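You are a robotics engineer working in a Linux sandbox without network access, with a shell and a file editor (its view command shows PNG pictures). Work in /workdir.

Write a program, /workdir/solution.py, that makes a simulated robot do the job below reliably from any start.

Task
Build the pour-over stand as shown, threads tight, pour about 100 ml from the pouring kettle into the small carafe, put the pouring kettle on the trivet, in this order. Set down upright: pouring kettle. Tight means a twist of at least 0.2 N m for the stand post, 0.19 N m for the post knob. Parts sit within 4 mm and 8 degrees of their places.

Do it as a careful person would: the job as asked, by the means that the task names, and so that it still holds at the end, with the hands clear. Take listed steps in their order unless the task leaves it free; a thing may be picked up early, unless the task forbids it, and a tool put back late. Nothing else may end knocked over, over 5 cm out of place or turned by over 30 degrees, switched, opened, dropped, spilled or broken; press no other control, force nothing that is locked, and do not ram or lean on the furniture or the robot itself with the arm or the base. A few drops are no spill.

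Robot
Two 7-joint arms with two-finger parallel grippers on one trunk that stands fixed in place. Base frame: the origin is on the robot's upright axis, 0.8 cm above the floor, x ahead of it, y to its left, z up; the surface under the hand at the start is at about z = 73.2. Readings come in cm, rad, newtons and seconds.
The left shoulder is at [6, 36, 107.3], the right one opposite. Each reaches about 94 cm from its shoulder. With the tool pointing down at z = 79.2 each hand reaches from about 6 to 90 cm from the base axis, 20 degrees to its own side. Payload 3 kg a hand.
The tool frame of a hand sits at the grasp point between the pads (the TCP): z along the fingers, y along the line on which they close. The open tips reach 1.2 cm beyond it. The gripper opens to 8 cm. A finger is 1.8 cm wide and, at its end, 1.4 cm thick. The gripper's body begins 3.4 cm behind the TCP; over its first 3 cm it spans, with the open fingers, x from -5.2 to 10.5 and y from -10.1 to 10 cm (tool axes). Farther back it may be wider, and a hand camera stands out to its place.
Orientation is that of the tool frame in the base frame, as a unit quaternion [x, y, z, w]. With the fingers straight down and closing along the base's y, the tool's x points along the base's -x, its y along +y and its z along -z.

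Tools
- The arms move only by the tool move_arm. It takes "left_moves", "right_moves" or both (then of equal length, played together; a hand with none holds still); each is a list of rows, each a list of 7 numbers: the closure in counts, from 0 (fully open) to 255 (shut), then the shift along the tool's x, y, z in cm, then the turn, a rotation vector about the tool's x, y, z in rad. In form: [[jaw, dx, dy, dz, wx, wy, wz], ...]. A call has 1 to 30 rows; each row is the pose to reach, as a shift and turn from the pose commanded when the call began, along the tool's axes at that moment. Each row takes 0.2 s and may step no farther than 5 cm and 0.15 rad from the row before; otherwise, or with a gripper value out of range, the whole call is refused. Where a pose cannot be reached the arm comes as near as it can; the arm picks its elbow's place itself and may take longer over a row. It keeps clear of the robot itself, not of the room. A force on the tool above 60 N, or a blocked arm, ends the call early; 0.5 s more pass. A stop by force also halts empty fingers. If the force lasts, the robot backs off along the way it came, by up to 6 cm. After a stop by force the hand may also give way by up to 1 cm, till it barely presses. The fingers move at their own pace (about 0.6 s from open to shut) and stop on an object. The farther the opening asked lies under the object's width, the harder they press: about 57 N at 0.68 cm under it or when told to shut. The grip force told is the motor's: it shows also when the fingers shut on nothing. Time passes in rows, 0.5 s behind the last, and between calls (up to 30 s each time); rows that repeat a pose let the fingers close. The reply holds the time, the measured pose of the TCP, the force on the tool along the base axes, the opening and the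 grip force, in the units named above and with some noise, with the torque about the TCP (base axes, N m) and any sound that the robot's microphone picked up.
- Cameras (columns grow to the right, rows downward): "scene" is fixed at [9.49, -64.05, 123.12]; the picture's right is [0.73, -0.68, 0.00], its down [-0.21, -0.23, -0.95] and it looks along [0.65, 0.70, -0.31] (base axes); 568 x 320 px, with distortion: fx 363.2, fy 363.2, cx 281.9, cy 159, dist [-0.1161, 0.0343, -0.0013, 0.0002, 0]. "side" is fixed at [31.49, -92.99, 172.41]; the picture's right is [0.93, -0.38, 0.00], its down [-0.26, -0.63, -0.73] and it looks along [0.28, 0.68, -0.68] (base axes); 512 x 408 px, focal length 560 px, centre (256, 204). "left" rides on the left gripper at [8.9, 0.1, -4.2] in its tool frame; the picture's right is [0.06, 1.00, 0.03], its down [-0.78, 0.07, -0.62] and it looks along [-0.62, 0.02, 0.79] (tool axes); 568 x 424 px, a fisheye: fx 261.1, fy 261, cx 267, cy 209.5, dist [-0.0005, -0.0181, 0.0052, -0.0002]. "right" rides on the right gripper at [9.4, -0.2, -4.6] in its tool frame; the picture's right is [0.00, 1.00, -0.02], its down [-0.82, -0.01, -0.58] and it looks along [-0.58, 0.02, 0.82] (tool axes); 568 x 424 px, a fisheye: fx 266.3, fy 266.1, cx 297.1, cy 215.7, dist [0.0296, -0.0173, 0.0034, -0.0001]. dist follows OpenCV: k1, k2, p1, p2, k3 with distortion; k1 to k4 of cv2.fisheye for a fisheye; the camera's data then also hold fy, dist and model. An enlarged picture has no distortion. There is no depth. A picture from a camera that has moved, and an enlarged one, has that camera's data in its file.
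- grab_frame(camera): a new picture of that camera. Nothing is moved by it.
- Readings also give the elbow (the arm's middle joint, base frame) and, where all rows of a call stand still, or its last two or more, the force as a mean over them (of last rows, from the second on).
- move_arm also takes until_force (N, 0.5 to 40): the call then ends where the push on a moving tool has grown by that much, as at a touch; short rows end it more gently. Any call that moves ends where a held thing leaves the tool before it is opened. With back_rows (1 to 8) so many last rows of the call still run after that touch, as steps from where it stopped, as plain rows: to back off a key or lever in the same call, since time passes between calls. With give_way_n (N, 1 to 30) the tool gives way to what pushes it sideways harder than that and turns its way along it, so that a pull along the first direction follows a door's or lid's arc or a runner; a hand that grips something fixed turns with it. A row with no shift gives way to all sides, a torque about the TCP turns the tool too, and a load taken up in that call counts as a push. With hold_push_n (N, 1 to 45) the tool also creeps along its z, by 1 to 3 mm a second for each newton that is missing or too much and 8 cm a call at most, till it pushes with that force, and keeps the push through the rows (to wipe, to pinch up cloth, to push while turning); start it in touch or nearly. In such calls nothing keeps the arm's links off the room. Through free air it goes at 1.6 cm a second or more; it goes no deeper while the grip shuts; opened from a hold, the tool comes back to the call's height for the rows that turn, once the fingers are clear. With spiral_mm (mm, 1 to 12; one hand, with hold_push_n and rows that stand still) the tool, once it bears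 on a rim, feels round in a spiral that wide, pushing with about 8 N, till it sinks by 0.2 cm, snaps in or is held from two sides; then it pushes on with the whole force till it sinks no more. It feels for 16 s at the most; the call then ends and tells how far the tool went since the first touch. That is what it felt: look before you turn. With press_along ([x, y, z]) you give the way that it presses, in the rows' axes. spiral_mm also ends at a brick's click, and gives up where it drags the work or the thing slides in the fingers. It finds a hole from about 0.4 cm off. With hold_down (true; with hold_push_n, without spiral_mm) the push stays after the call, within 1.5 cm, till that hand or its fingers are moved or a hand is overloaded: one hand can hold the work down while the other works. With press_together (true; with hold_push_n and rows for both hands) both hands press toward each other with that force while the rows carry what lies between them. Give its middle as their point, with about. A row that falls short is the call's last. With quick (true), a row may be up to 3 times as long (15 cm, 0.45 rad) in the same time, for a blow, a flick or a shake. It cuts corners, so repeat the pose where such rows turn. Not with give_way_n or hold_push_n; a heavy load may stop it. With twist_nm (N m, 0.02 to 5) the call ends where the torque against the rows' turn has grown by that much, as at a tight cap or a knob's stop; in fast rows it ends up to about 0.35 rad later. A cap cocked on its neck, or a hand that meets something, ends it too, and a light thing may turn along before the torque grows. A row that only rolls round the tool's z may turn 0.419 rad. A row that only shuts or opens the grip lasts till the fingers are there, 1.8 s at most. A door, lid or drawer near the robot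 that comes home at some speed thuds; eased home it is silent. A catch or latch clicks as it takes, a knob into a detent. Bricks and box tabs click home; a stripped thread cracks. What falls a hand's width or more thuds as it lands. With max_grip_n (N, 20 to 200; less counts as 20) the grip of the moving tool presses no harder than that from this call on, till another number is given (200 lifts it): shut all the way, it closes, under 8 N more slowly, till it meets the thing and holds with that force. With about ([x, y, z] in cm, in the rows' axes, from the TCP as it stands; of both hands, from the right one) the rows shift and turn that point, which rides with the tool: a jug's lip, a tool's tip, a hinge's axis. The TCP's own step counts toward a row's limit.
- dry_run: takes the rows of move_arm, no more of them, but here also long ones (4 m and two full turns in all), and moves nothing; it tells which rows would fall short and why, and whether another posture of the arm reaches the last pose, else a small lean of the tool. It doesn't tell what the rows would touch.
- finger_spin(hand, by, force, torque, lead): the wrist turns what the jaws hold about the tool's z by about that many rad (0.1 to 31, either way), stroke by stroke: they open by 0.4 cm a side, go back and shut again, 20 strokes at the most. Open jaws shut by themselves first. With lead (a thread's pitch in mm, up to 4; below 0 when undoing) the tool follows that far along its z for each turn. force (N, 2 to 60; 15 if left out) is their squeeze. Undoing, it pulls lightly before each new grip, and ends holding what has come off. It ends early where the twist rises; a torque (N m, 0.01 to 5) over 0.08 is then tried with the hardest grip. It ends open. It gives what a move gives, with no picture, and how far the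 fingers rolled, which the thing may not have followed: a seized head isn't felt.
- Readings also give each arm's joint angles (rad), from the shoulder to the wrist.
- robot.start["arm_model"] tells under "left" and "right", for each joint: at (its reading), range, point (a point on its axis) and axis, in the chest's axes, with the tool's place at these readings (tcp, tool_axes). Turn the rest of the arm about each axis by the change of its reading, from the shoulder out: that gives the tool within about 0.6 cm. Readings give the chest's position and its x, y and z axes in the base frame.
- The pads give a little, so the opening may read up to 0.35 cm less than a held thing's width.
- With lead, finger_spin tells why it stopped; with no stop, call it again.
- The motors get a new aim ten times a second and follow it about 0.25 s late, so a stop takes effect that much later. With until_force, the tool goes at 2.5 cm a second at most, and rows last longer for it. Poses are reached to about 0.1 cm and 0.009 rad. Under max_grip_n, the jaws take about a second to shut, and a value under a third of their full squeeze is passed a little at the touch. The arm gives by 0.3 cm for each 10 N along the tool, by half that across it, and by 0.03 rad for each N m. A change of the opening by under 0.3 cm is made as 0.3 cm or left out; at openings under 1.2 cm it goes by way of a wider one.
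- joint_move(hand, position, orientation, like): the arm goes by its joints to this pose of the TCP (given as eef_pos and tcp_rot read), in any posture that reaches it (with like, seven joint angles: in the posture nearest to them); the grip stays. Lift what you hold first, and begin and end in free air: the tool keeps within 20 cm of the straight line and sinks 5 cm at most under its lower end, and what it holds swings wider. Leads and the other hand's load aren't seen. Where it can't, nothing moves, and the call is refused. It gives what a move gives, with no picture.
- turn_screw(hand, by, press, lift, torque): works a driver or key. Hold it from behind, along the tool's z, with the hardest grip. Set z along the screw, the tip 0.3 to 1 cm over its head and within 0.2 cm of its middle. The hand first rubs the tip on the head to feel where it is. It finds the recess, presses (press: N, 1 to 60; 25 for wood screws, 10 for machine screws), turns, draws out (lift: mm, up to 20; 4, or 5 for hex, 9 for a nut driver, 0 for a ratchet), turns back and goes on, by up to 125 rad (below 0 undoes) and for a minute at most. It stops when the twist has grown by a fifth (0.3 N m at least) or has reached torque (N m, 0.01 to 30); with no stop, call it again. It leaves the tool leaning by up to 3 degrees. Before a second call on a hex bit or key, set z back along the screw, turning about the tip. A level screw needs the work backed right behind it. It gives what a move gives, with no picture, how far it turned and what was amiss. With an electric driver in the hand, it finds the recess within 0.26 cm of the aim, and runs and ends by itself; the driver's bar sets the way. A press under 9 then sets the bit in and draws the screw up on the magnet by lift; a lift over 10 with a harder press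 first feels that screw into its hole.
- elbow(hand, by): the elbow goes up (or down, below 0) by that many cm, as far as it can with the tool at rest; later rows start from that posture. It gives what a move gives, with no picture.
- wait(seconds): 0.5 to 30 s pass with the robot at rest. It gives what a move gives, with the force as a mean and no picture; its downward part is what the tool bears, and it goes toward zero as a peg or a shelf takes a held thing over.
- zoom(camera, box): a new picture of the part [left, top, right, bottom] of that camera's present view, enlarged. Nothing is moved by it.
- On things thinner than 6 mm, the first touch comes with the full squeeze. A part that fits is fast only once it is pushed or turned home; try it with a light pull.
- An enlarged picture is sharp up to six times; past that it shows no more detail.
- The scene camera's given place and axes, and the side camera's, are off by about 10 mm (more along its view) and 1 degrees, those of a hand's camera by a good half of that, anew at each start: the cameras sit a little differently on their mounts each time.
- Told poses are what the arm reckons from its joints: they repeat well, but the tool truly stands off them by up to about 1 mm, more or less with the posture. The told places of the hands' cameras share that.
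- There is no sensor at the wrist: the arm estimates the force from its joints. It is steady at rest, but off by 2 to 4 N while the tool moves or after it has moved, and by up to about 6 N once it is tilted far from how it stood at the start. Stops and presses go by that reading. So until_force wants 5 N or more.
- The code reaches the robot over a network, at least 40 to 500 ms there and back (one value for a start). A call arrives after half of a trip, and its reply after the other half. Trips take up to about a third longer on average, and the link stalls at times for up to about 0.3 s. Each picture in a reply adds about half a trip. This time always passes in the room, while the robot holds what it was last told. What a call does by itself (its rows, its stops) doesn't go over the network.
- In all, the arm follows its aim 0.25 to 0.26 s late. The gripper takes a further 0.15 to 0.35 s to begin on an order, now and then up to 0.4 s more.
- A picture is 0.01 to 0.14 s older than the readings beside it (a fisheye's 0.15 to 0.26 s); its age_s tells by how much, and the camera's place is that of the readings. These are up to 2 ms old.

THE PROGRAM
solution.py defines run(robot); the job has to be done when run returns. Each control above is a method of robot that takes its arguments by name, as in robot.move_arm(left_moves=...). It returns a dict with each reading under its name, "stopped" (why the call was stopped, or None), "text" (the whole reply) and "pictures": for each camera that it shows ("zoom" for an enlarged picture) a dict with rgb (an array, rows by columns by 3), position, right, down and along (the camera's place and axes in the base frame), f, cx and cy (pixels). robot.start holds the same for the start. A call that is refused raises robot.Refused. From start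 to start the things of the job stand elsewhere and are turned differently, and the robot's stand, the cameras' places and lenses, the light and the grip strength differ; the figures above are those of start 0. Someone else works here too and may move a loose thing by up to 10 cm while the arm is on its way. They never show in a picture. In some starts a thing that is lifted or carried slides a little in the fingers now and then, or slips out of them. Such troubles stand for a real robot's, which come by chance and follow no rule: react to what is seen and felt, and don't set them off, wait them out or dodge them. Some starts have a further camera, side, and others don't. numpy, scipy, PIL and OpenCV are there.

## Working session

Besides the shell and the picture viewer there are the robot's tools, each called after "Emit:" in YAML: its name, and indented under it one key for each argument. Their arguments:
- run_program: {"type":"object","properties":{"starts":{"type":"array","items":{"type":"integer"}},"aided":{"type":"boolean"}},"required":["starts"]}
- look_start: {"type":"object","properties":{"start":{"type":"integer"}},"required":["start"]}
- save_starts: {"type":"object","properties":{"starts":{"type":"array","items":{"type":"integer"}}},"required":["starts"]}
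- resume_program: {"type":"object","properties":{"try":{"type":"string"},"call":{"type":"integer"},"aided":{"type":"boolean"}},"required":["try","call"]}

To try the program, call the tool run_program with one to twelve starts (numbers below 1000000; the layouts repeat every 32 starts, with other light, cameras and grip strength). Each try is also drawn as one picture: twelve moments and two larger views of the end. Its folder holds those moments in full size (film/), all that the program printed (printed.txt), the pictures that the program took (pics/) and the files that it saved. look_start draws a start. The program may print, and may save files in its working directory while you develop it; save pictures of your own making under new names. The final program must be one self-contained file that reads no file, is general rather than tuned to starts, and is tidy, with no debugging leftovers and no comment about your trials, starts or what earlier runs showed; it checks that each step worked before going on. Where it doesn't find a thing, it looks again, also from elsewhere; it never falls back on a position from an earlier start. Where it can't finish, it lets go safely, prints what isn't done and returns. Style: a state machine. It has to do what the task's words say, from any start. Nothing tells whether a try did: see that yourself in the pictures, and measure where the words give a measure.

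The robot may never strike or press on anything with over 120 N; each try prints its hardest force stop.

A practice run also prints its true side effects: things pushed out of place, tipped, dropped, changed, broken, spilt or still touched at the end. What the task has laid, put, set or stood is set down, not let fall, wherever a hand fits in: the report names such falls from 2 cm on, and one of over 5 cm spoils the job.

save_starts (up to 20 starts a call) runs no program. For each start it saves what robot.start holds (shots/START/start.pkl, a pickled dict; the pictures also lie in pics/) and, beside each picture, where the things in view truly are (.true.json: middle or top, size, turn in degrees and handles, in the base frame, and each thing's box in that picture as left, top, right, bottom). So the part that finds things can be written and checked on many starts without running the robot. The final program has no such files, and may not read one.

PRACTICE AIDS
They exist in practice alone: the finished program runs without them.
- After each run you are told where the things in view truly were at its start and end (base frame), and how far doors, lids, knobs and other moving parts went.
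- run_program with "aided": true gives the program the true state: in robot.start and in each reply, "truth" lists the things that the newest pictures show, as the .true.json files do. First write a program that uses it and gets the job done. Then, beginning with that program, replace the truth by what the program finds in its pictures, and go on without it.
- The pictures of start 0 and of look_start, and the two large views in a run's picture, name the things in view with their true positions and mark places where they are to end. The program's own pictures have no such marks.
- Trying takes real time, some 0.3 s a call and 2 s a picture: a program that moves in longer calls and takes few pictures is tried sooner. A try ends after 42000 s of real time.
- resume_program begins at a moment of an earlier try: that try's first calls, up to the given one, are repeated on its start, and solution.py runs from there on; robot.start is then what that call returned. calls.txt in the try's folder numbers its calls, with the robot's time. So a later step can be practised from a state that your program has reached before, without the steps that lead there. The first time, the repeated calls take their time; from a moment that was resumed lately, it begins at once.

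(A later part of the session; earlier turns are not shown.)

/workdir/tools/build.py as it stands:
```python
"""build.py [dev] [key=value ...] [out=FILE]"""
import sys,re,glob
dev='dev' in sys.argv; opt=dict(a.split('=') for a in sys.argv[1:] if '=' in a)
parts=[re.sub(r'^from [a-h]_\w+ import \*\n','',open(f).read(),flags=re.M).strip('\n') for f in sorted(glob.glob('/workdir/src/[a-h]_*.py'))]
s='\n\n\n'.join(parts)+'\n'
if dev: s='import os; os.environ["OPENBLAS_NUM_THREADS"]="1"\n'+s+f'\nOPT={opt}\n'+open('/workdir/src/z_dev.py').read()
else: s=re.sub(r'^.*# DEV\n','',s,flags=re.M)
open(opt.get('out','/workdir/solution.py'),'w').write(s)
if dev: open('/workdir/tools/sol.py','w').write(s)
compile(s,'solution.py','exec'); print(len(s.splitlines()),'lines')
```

View /workdir/runs/093_start412/film.png

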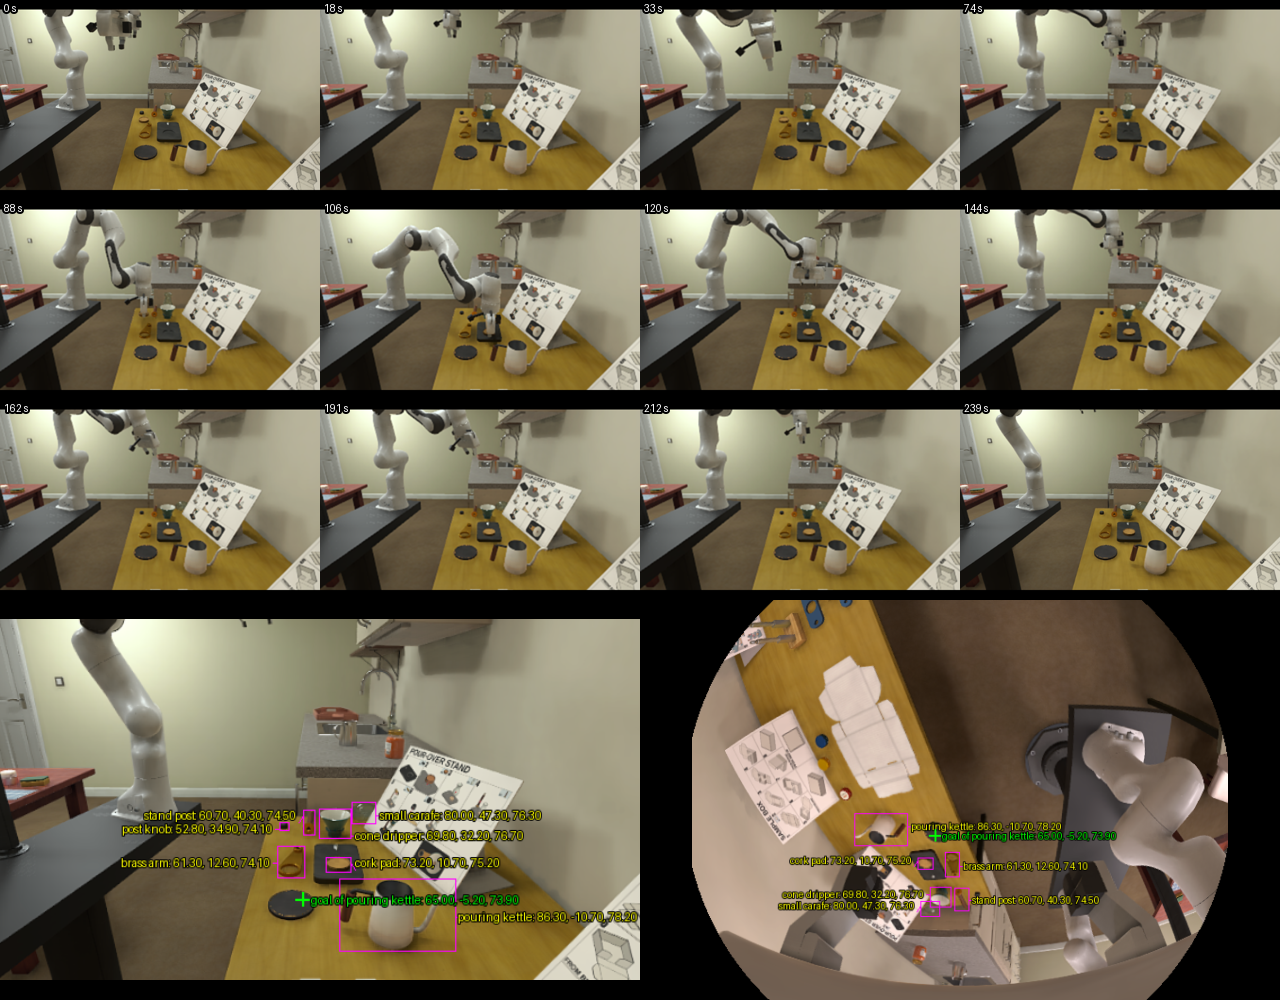

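```bash
cd /workdir && cat tools/last.py; awk 'NR>=470 && NR<=560 {printf "%s:%s:%s ", $1,$2,substr($4,1,1)}' runs/093_start410/calls.txt; echo; ls runs/093_start410/pics | sed -n '330,420p' | grep png | tr '\n' ' '
```

```text
"""last.py RUN..: number of twists in each multi-twist stroke, from calls.txt"""
import sys,glob,re
for a in sys.argv[1:]:
  for d in sorted(glob.glob(f'/workdir/runs/{a}_*')):
    C=[l.split() for l in open(d+'/calls.txt') if l[0].isdigit()]; t=[float(c[1]) for c in C]; s=''.join(c[3][0] for c in C)
    out=[]
    for m in re.finditer(r'(?:(?:mz)+m{3,6}?(?=mz)){6,}((?:mz)+)(z*)',s):
        out.append(f"calls {m.start()+1}-{m.end()} "+''.join(str(len(x)//2) for x in re.findall(r'(?:mz)+',m[0]))+('K' if m[2] else 'P'))
    print(d.split('/')[-1],*out)
470:785.9:z 471:787.7:m 472:791.0:m 473:792.2:m 474:793.6:m 475:795.3:m 476:801.5:m 477:801.6:z 478:803.3:m 479:806.3:m 480:807.5:m 481:809.2:m 482:817.0:m 483:817.1:z 484:819.3:m 485:822.3:m 486:823.5:m 487:824.8:m 488:829.5:m 489:830.7:m 490:833.1:m 491:834.4:m 492:835.8:m 493:837.6:m 494:837.6:z 495:840.2:m 496:840.3:z 497:842.0:m 498:842.1:z 499:843.7:m 500:843.8:z 501:844.0:z 502:844.1:z 503:846.3:m 504:846.3:z 505:846.5:z 506:848.4:m 507:848.5:z 508:848.6:z 509:850.1:m 510:851.2:m 511:852.6:m 512:853.9:m 513:857.3:m 514:860.5:m 515:860.6:z 516:863.6:j 517:866.3:j 518:867.9:m 519:869.0:m 520:871.8:j 521:874.0:j 522:875.4:j 523:876.3:m 524:876.3:g 525:876.5:g 526:876.7:z 527:879.9:m 528:879.9:z 529:883.1:m 530:884.7:m 531:887.1:m 532:887.2:z 533:890.0:j 534:891.9:j 535:893.4:m 536:893.5:z 537:893.9:g 538:894.0:g 539:894.2:z 540:896.6:m 541:896.7:z 542:902.0:m 543:905.8:m 544:907.0:m 545:910.1:m 546:910.2:z 547:916.7:j 548:919.2:j 549:920.8:m 550:921.9:m 551:924.7:j 552:926.7:j 553:928.2:m 554:928.3:g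 555:928.5:g 556:928.6:z 557:931.8:m 558:931.9:z 559:935.0:m 560:936.9:m 
588_zoom.png 590_zoom.png 595_zoom.png 603_right.png 604_left.png 605_zoom.png 607_zoom.png 612_zoom.png 617_zoom.png 618_right.png 619_left.png 621_zoom.png 630_right.png 631_left.png 632_zoom.png 634_zoom.png 639_zoom.png 646_zoom.png 647_zoom.png 648_zoom.png 651_zoom.png 652_zoom.png 655_zoom.png 656_zoom.png 659_zoom.png 660_zoom.png 663_zoom.png 664_zoom.png 667_zoom.png 668_zoom.png 671_zoom.png 672_zoom.png 676_zoom.png 677_zoom.png 680_zoom.png 681_zoom.png 684_zoom.png 685_zoom.png 688_zoom.png 689_zoom.png 692_zoom.png 693_zoom.png 696_zoom.png 697_zoom.png 699_zoom.png 700_zoom.png 
```

```bash
cd /workdir; awk 'NR>=45 && NR<=90 {printf "%s:%s:%s ", $1,$2,substr($4,1,1)}' runs/093_start412/calls.txt; echo; ls runs/093_start412/pics | grep png | tail -3;  ls runs/093_start418/pics | grep png | tail -14 | tr '\n' ' '; cat tools/mont.py | head -20
```

```text
45:77.3:g 46:77.6:z 47:80.8:m 48:81.0:z 49:84.2:m 50:85.7:m 51:88.1:m 52:88.2:z 53:91.5:j 54:93.7:j 55:94.8:j 56:95.7:m 57:95.8:z 58:96.2:g 59:96.5:g 60:96.7:z 61:99.1:m 62:99.2:z 63:100.7:m 64:100.8:z 65:102.3:m 66:102.4:z 67:106.0:m 68:107.2:m 69:110.4:m 70:110.5:z 71:113.7:m 72:114.8:j 73:117.6:j 74:119.1:m 75:119.3:g 76:119.5:g 77:119.9:z 78:123.1:m 79:123.2:z 80:126.4:m 81:128.0:m 82:130.5:m 83:130.6:z 84:132.6:j 85:134.0:m 86:135.5:m 87:136.5:m 88:138.1:j 89:138.9:m 90:139.1:z 
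164_zoom.png
170_zoom.png
174_zoom.png
697_zoom.png 698_zoom.png 700_zoom.png 701_zoom.png 703_zoom.png 704_zoom.png 706_zoom.png 709_zoom.png 716_zoom.png 717_right.png 718_left.png 719_zoom.png 721_zoom.png 725_zoom.png import sys, cv2, numpy as np
def mont(files, out, cols=2, scale=1.0, rot=False, labels=True):
    ims=[cv2.imread(f) if isinstance(f,str) else f for f in files]
    if rot: ims=[i[::-1,::-1].copy() for i in ims]
    if scale!=1: ims=[cv2.resize(i,None,fx=scale,fy=scale,interpolation=cv2.INTER_CUBIC if scale>1 else cv2.INTER_AREA) for i in ims]
    h=max(i.shape[0] for i in ims); w=max(i.shape[1] for i in ims)
    rows=(len(ims)+cols-1)//cols
    M=np.zeros((rows*h,cols*w,3),np.uint8)
    for k,i in enumerate(ims):
        r,c=divmod(k,cols); M[r*h:r*h+i.shape[0],c*w:c*w+i.shape[1]]=i
        if labels and isinstance(files[k],str):
            cv2.putText(M,'/'.join(files[k].split('/')[-3:]).replace('/pics',''),(c*w+3,r*h+12),0,0.4,(0,255,255),1)
    cv2.imwrite(out,M)
if __name__=='__main__':
    import argparse
    p=argparse.ArgumentParser(); p.add_argument('out'); p.add_argument('files',nargs='+'); p.add_argument('-c',type=int,default=2); p.add_argument('-s',type=float,default=1); p.add_argument('-r',action='store_true')
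    a=p.parse_args(); mont(a.files,a.out,a.c,a.s,a.r)
```

```bash
cd /workdir && ls runs/093_start412/pics | grep png | awk -F_ '$1>95 && $1<125' | tr '\n' ' '; P=runs/093_start412/pics; python tools/mont.py tmp/a.png $P/170_zoom.png $P/174_zoom.png runs/093_start418/pics/706_zoom.png runs/093_start418/pics/704_zoom.png -c 2 -s 0.9
```

```text
099_zoom.png 107_zoom.png 112_zoom.png 118_zoom.png 122_zoom.png 
```

View /workdir/tmp/a.png

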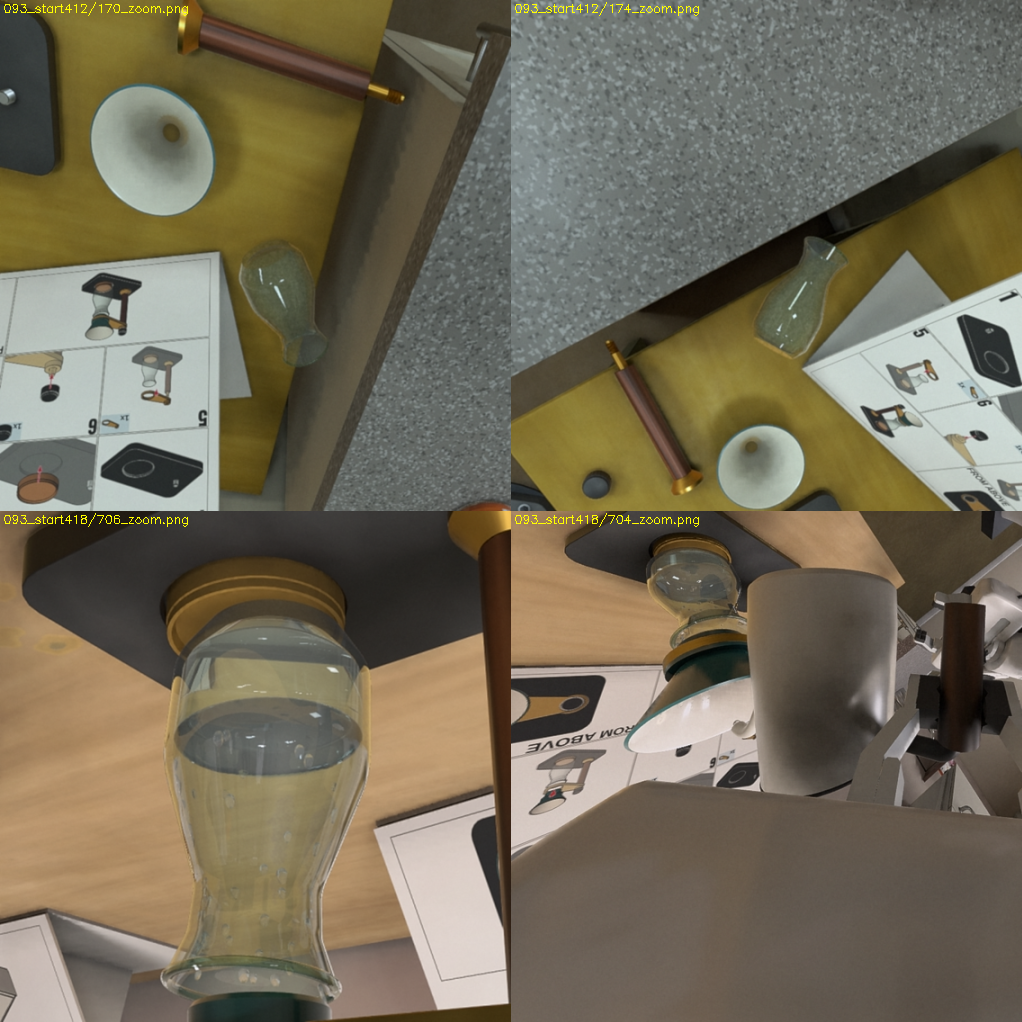

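```bash
cd /workdir; grep -n "def is_seated" -A14 src/f_scene.py; grep -n "def add_to_stand" -A10 src/f_scene.py; awk 'NR>=70 && NR<=290 {printf "%s%s ", $1,substr($4,1,1)}' runs/093_start418/calls.txt; echo; ls runs/093_start418/pics | grep png | awk -F_ '$1>100 && $1<290 {printf "%s ",$1}'
```

```text
125:    def is_seated(self, name):
126-        """Whether a thing is in its place, or on its thread over it."""
127-        off, middle = inverse(self.seat(name)) @ self.poses[name], self.shapes[name].middle * UP
128-        aside, leeway = apply(off, middle) - middle, {"kettle": 0.8, "dripper": 0.7, "carafe": 0.55}.get(name, 0.45)
129-        return bool(norm(aside[:2]) < leeway and abs(aside[2]) < PARTS[name].thread + 0.5
130-                    and off[2, 2] > np.cos(0.045 if name == "carafe" else 0.12)
131-                    and (name != "brass arm" or abs(yaw_of(off)) < 0.06))
132-
133-    def likeness(self, name, at, pictures, covers):
134-        """How well the pictures bear the pose out, with 1 for just well enough; None if it is out of sight."""
135-        shares = support(self.shapes[name], at, pictures, covers)
136-        if shares is None:
137-            return None
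138-        return shares[0] / 0.45 if name == "carafe" else shares[0] * ramp(shares[1], -0.5, 0.3) / 0.66
139-
47:    def add_to_stand(self, name):
48-        if name != "kettle":
49-            self.poses[name], self.built = self.seat(name), list(dict.fromkeys([*self.built, name]))
50-
51-    def headroom(self, points):
52-        """How far points are over the table or, down to a little under its top, beyond its edges."""
53-        x, y, z = np.moveaxis(apply(inverse(self.poses["room"]), points), -1, 0)
54-        return np.clip(np.maximum(-x, y) - 0.7, z, z + 12)
55-
56-    def clearance(self, middles, radii, but=(), depth=40):
57-        """For each set of balls (sets, balls, 3), the least distance from the furniture and the things, up to 5 cm.
70z 71m 72z 73m 74m 75m 76z 77j 78j 79m 80z 81g 82g 83m 84z 85m 86m 87m 88m 89j 90j 91m 92g 93g 94z 95m 96z 97m 98m 99m 100z 101j 102j 103m 104m 105m 106j 107j 108m 109m 110j 111m 112z 113m 114j 115m 116z 117m 118j 119m 120g 121g 122z 123m 124z 125m 126m 127m 128z 129g 130j 131m 132z 133g 134g 135g 136z 137m 138z 139g 140m 141z 142g 143m 144z 145m 146m 147m 148j 149m 150z 151m 152j 153m 154g 155g 156z 157m 158z 159m 160m 161m 162z 163j 164j 165m 166z 167g 168g 169z 170m 171z 172m 173z 174m 175m 176m 177z 178m 179m 180j 181m 182z 183m 184j 185m 186z 187m 188j 189m 190g 191g 192z 193m 194z 195m 196m 197m 198z 199j 200m 201z 202g 203g 204z 205m 206z 207m 208z 209m 210z 211m 212m 213m 214j 215m 216z 217j 218m 219m 220j 221j 222m 223g 224g 225z 226m 227z 228m 229m 230m 231z 232j 233j 234j 235m 236z 237g 238g 239m 240z 241m 242m 243m 244m 245j 246j 247m 248g 249z 250g 251z 252m 253z 254m 255m 256m 257z 258j 259j 260j 261m 262z 263g 264g 265m 266z 267m 268m 269m 270m 271j 272j 273j 274j 275m 276g 277g 278z 279m 280z 281m 282m 283m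 284z 285j 286m 287z 288g 289g 290z 
102 112 113 114 116 121 135 140 144 145 147 149 153 154 158 159 160 161 162 164 165 168 169 171 178 182 183 184 187 191 195 196 197 198 201 203 208 213 218 222 223 224 226 231 234 235 236 237 239 241 243 250 258 259 260 262 266 272 273 274 276 285 286 287 288 
```

```bash
cd /workdir && python tools/build.py dev bad=3 until=post
```

```text
2344 lines
```

Emit:
run_program:
  starts: [418,412]
  aided: true

```text
start 418: the program ran to its end; ended at 262 s after 147 calls; force stops 0; side effects: none; picture: runs/094_start418/film.png
truly, at the start (base frame, cm): cork pad middle [81.1, 22.1, 75.1], turned 99.0 degrees; small carafe middle [71.6, 21.5, 80.6], turned -105.0 degrees; brass arm middle [60.2, 0.7, 75.4], turned -90.0 degrees; cone dripper middle [81.3, 12.2, 78.0], turned 119.0 degrees; stand post middle [61.9, 26.5, 75.8], turned 69.0 degrees; post knob middle [58.4, 12.8, 75.4], turned -38.0 degrees; pouring kettle middle [81.5, -25.2, 79.5], turned 174.0 degrees; trivet top [61.4, -20.0, 75.1], turned -160.0 degrees; trivet middle [61.4, -20.0, 74.8], turned -70.0 degrees; stand base middle [71.9, -4.9, 75.9], turned -94.0 degrees
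truly, at the end (base frame, cm): cork pad middle [71.6, -8.1, 76.5], turned -40.0 degrees; small carafe middle [71.7, -8.1, 83.1], turned -169.0 degrees; brass arm middle [60.2, 0.7, 75.4], turned -90.0 degrees; cone dripper middle [67.3, -32.7, 78.0], turned 58.0 degrees; stand post middle [61.9, 26.5, 75.8], turned 69.0 degrees; post knob middle [58.4, 12.8, 75.4], turned -38.0 degrees; pouring kettle middle [81.5, -25.2, 79.5], turned 174.0 degrees; trivet top [61.4, -20.0, 75.1], turned -160.0 degrees; stand base middle [71.9, -4.9, 75.9], turned -94.0 degrees; trivet middle [61.4, -20.0, 74.8], turned -70.0 degrees; pour-over stand leaflet middle [103.7, 2.2, 87.7], turned -87.0 degrees; sample box inner wall middle [67.6, -43.8, 74.6], turned to -0.0 degrees (shut 90.0, open 0.0); sample box wall top middle [67.4, -46.8, 74.6], turned to -0.0 degrees (shut 90.0, open 0.0); sample tin middle [83.7, -46.3, 75.5], turned -96.0 degrees
truly, parts that move: sample box inner wall turns from 90 (shut) to 0 (open) degrees: -0 at the start, -0 to -0 on the way, -0 at the end; sample box wall top turns from 90 (shut) to 0 (open) degrees: -0 at the start, -0 to -0 on the way, -0 at the end; sample box front wall turns from 90 (shut) to 0 (open) degrees: -0 at the start, -0 to -0 on the way, -0 at the end; sample box right front ear turns from 90 (shut) to 0 (open) degrees: -0 at the start, -0 to -0 on the way, -0 at the end; sample box left front ear turns from 90 (shut) to 0 (open) degrees: -0 at the start, -0 to -0 on the way, -0 at the end; sample box right side turns from 90 (shut) to 0 (open) degrees: -0 at the start, -0 to -0 on the way, -0 at the end; sample box right back ear turns from 90 (shut) to 0 (open) degrees: 0 at the start, 0 to 0 on the way, 0 at the end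; sample box back wall turns from 90 (shut) to 0 (open) degrees: -0 at the start, -0 to -0 on the way, -0 at the end
All done; the carafe holds about 0 ml.
poured 0 cpu 48

start 412: the program ran to its end; ended at 136 s after 94 calls; force stops 0; side effects: none; picture: runs/094_start412/film.png
truly, at the start (base frame, cm): cork pad middle [56.7, 24.9, 73.8], turned -96.0 degrees; small carafe middle [68.7, 42.9, 79.3], turned 95.0 degrees; brass arm middle [61.3, 12.6, 74.1], turned -91.0 degrees; cone dripper middle [69.8, 32.2, 76.7], turned -75.0 degrees; stand post middle [60.7, 40.3, 74.5], turned 97.0 degrees; post knob middle [52.8, 34.9, 74.1], turned -96.0 degrees; pouring kettle middle [86.3, -10.7, 78.2], turned -180.0 degrees; trivet top [65.0, -5.2, 73.9], turned -140.0 degrees; trivet middle [65.0, -5.2, 73.5], turned -50.0 degrees
truly, at the end (base frame, cm): cork pad middle [73.3, 10.6, 75.2], turned -78.0 degrees; small carafe middle [73.1, 10.6, 81.8], turned 45.0 degrees; brass arm middle [61.3, 12.6, 74.1], turned -91.0 degrees; cone dripper middle [69.8, 32.2, 76.7], turned -75.0 degrees; stand post middle [60.7, 40.3, 74.5], turned 97.0 degrees; post knob middle [52.8, 34.9, 74.1], turned -96.0 degrees; pouring kettle middle [86.3, -10.7, 78.2], turned -180.0 degrees; trivet top [65.0, -5.2, 73.9], turned -140.0 degrees; stand base middle [72.7, 13.8, 74.6], turned -81.0 degrees; trivet middle [65.0, -5.2, 73.5], turned -50.0 degrees; pour-over stand leaflet middle [96.9, 25.6, 86.4], turned -61.0 degrees; sample box inner wall middle [77.6, -26.0, 73.3], turned to -0.0 degrees (shut 90.0, open 0.0)
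truly, parts that move: sample box inner wall turns from 90 (shut) to 0 (open) degrees: -0 at the start, -0 to -0 on the way, -0 at the end; sample box wall top turns from 90 (shut) to 0 (open) degrees: -0 at the start, -0 to -0 on the way, -0 at the end; sample box front wall turns from 90 (shut) to 0 (open) degrees: -0 at the start, -0 to -0 on the way, -0 at the end; sample box left front ear turns from 90 (shut) to 0 (open) degrees: -0 at the start, -0 to -0 on the way, -0 at the end
All done; the carafe holds about 0 ml.
poured 0 cpu 30
```

```bash
cd /workdir; P=runs/093_start418/pics; ls $P/*.png | awk -F/ '{split($NF,a,"_"); if (a[1]>=196 && a[1]<=243) print}' | grep zoom > tmp/l.txt; wc -l tmp/l.txt; python tools/mont.py tmp/a.png $(cat tmp/l.txt) -c 4 -s 0.55
```

```text
14 tmp/l.txt
```

View /workdir/tmp/a.png

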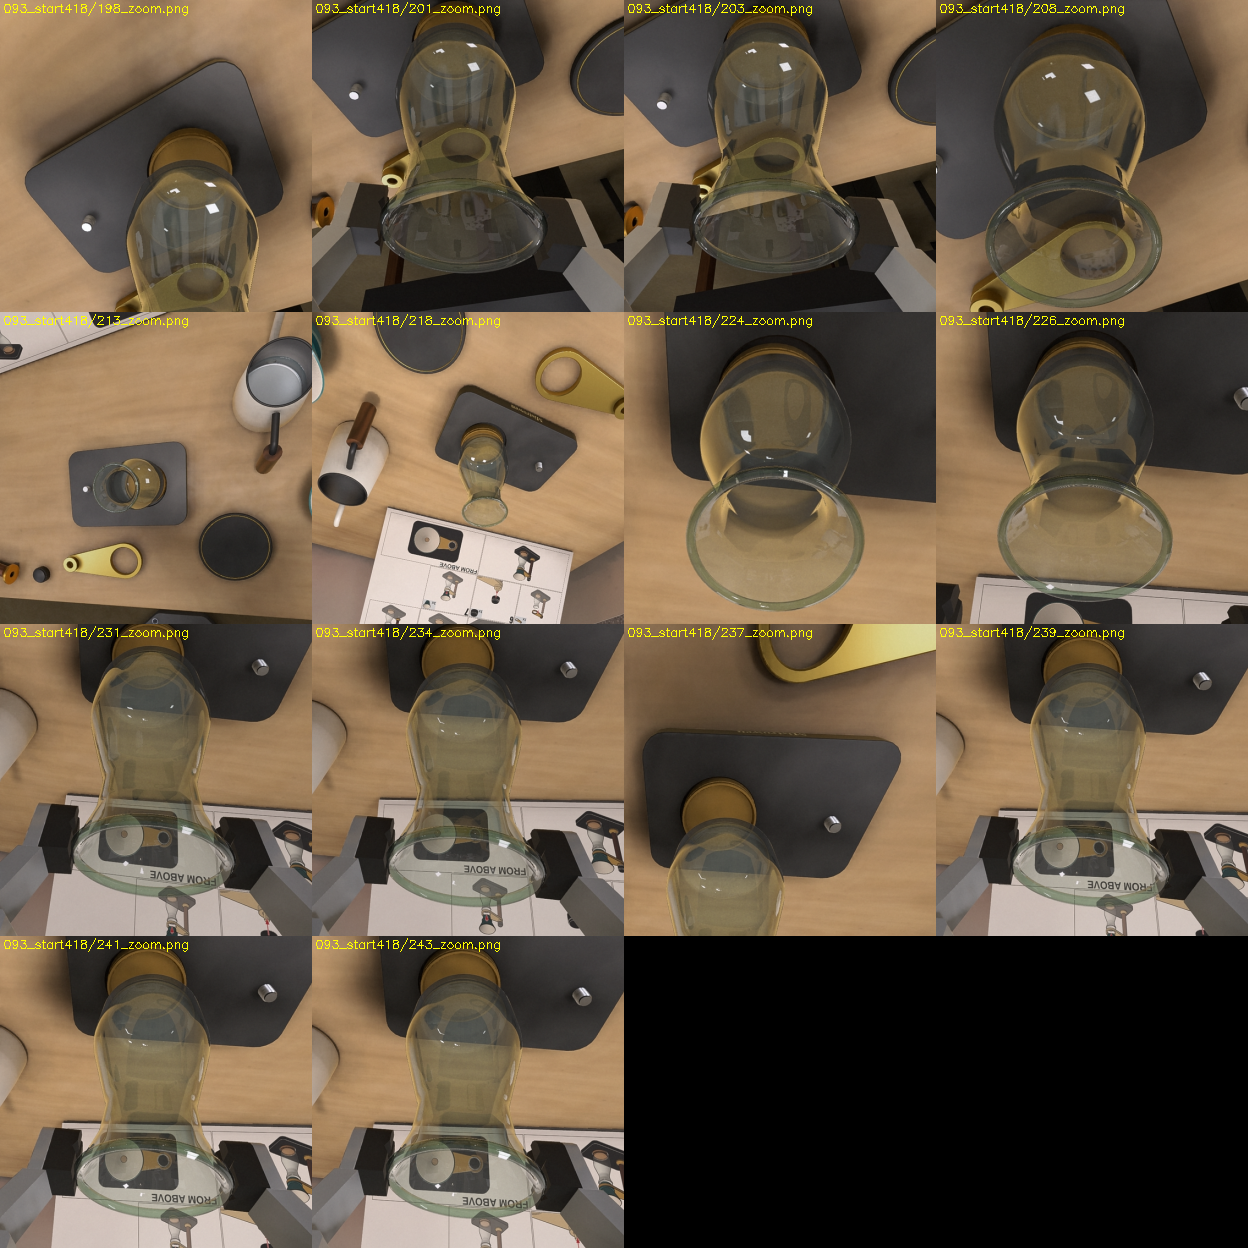

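```bash
cd /workdir && P=runs/093_start418/pics; ls $P/*.png | awk -F/ '{split($NF,a,"_"); if (a[1]>=244) printf "%s%s ", a[1], substr(a[2],1,1)}'; python tools/mont.py tmp/a.png $P/250_zoom.png $P/30[0-9]_zoom.png $P/33[0-9]_zoom.png -c 3 -s 0.7
```

```text
250z 258l 259r 260z 262z 266z 272z 273l 274r 276z 285l 286z 287r 288z 290z 294z 300z 301l 302r 304z 315l 316r 317z 319z 323z 326z 327l 328r 329z 331z 333z 336z 339z 345z 352z 358z 365z 371z 378z 384z 390z 392z 398z 400z 403z 405z 411z 416l 417r 418z 420z 424z 429z 430l 431r 432z 434z 436z 441z 446l 447r 448z 451z 455z 459z 460l 461r 462z 464z 466z 477z 484z 491z 498z 504z 510z 517z 523z 529z 536z 538z 540z 542z 543z 544z 546z 547z 549z 550z 558z 568r 569l 570z 572z 576z 580z 581r 582l 583z 585z 590z 596r 597l 598z 600z 604z 611z 612z 613z 616z 617z 620z 621z 624z 625z 629z 630z 633z 634z 637z 638z 641z 642z 645z 646z 649z 650z 653z 654z 657z 658z 660z 661z 663z 664z 666z 667z 670z 671z 674z 675z 677z 678z 680z 681z 684z 685z 687z 688z 690z 691z 693z 694z 697z 698z 700z 701z 703z 704z 706z 709z 716z 717r 718l 719z 721z 725z 
```

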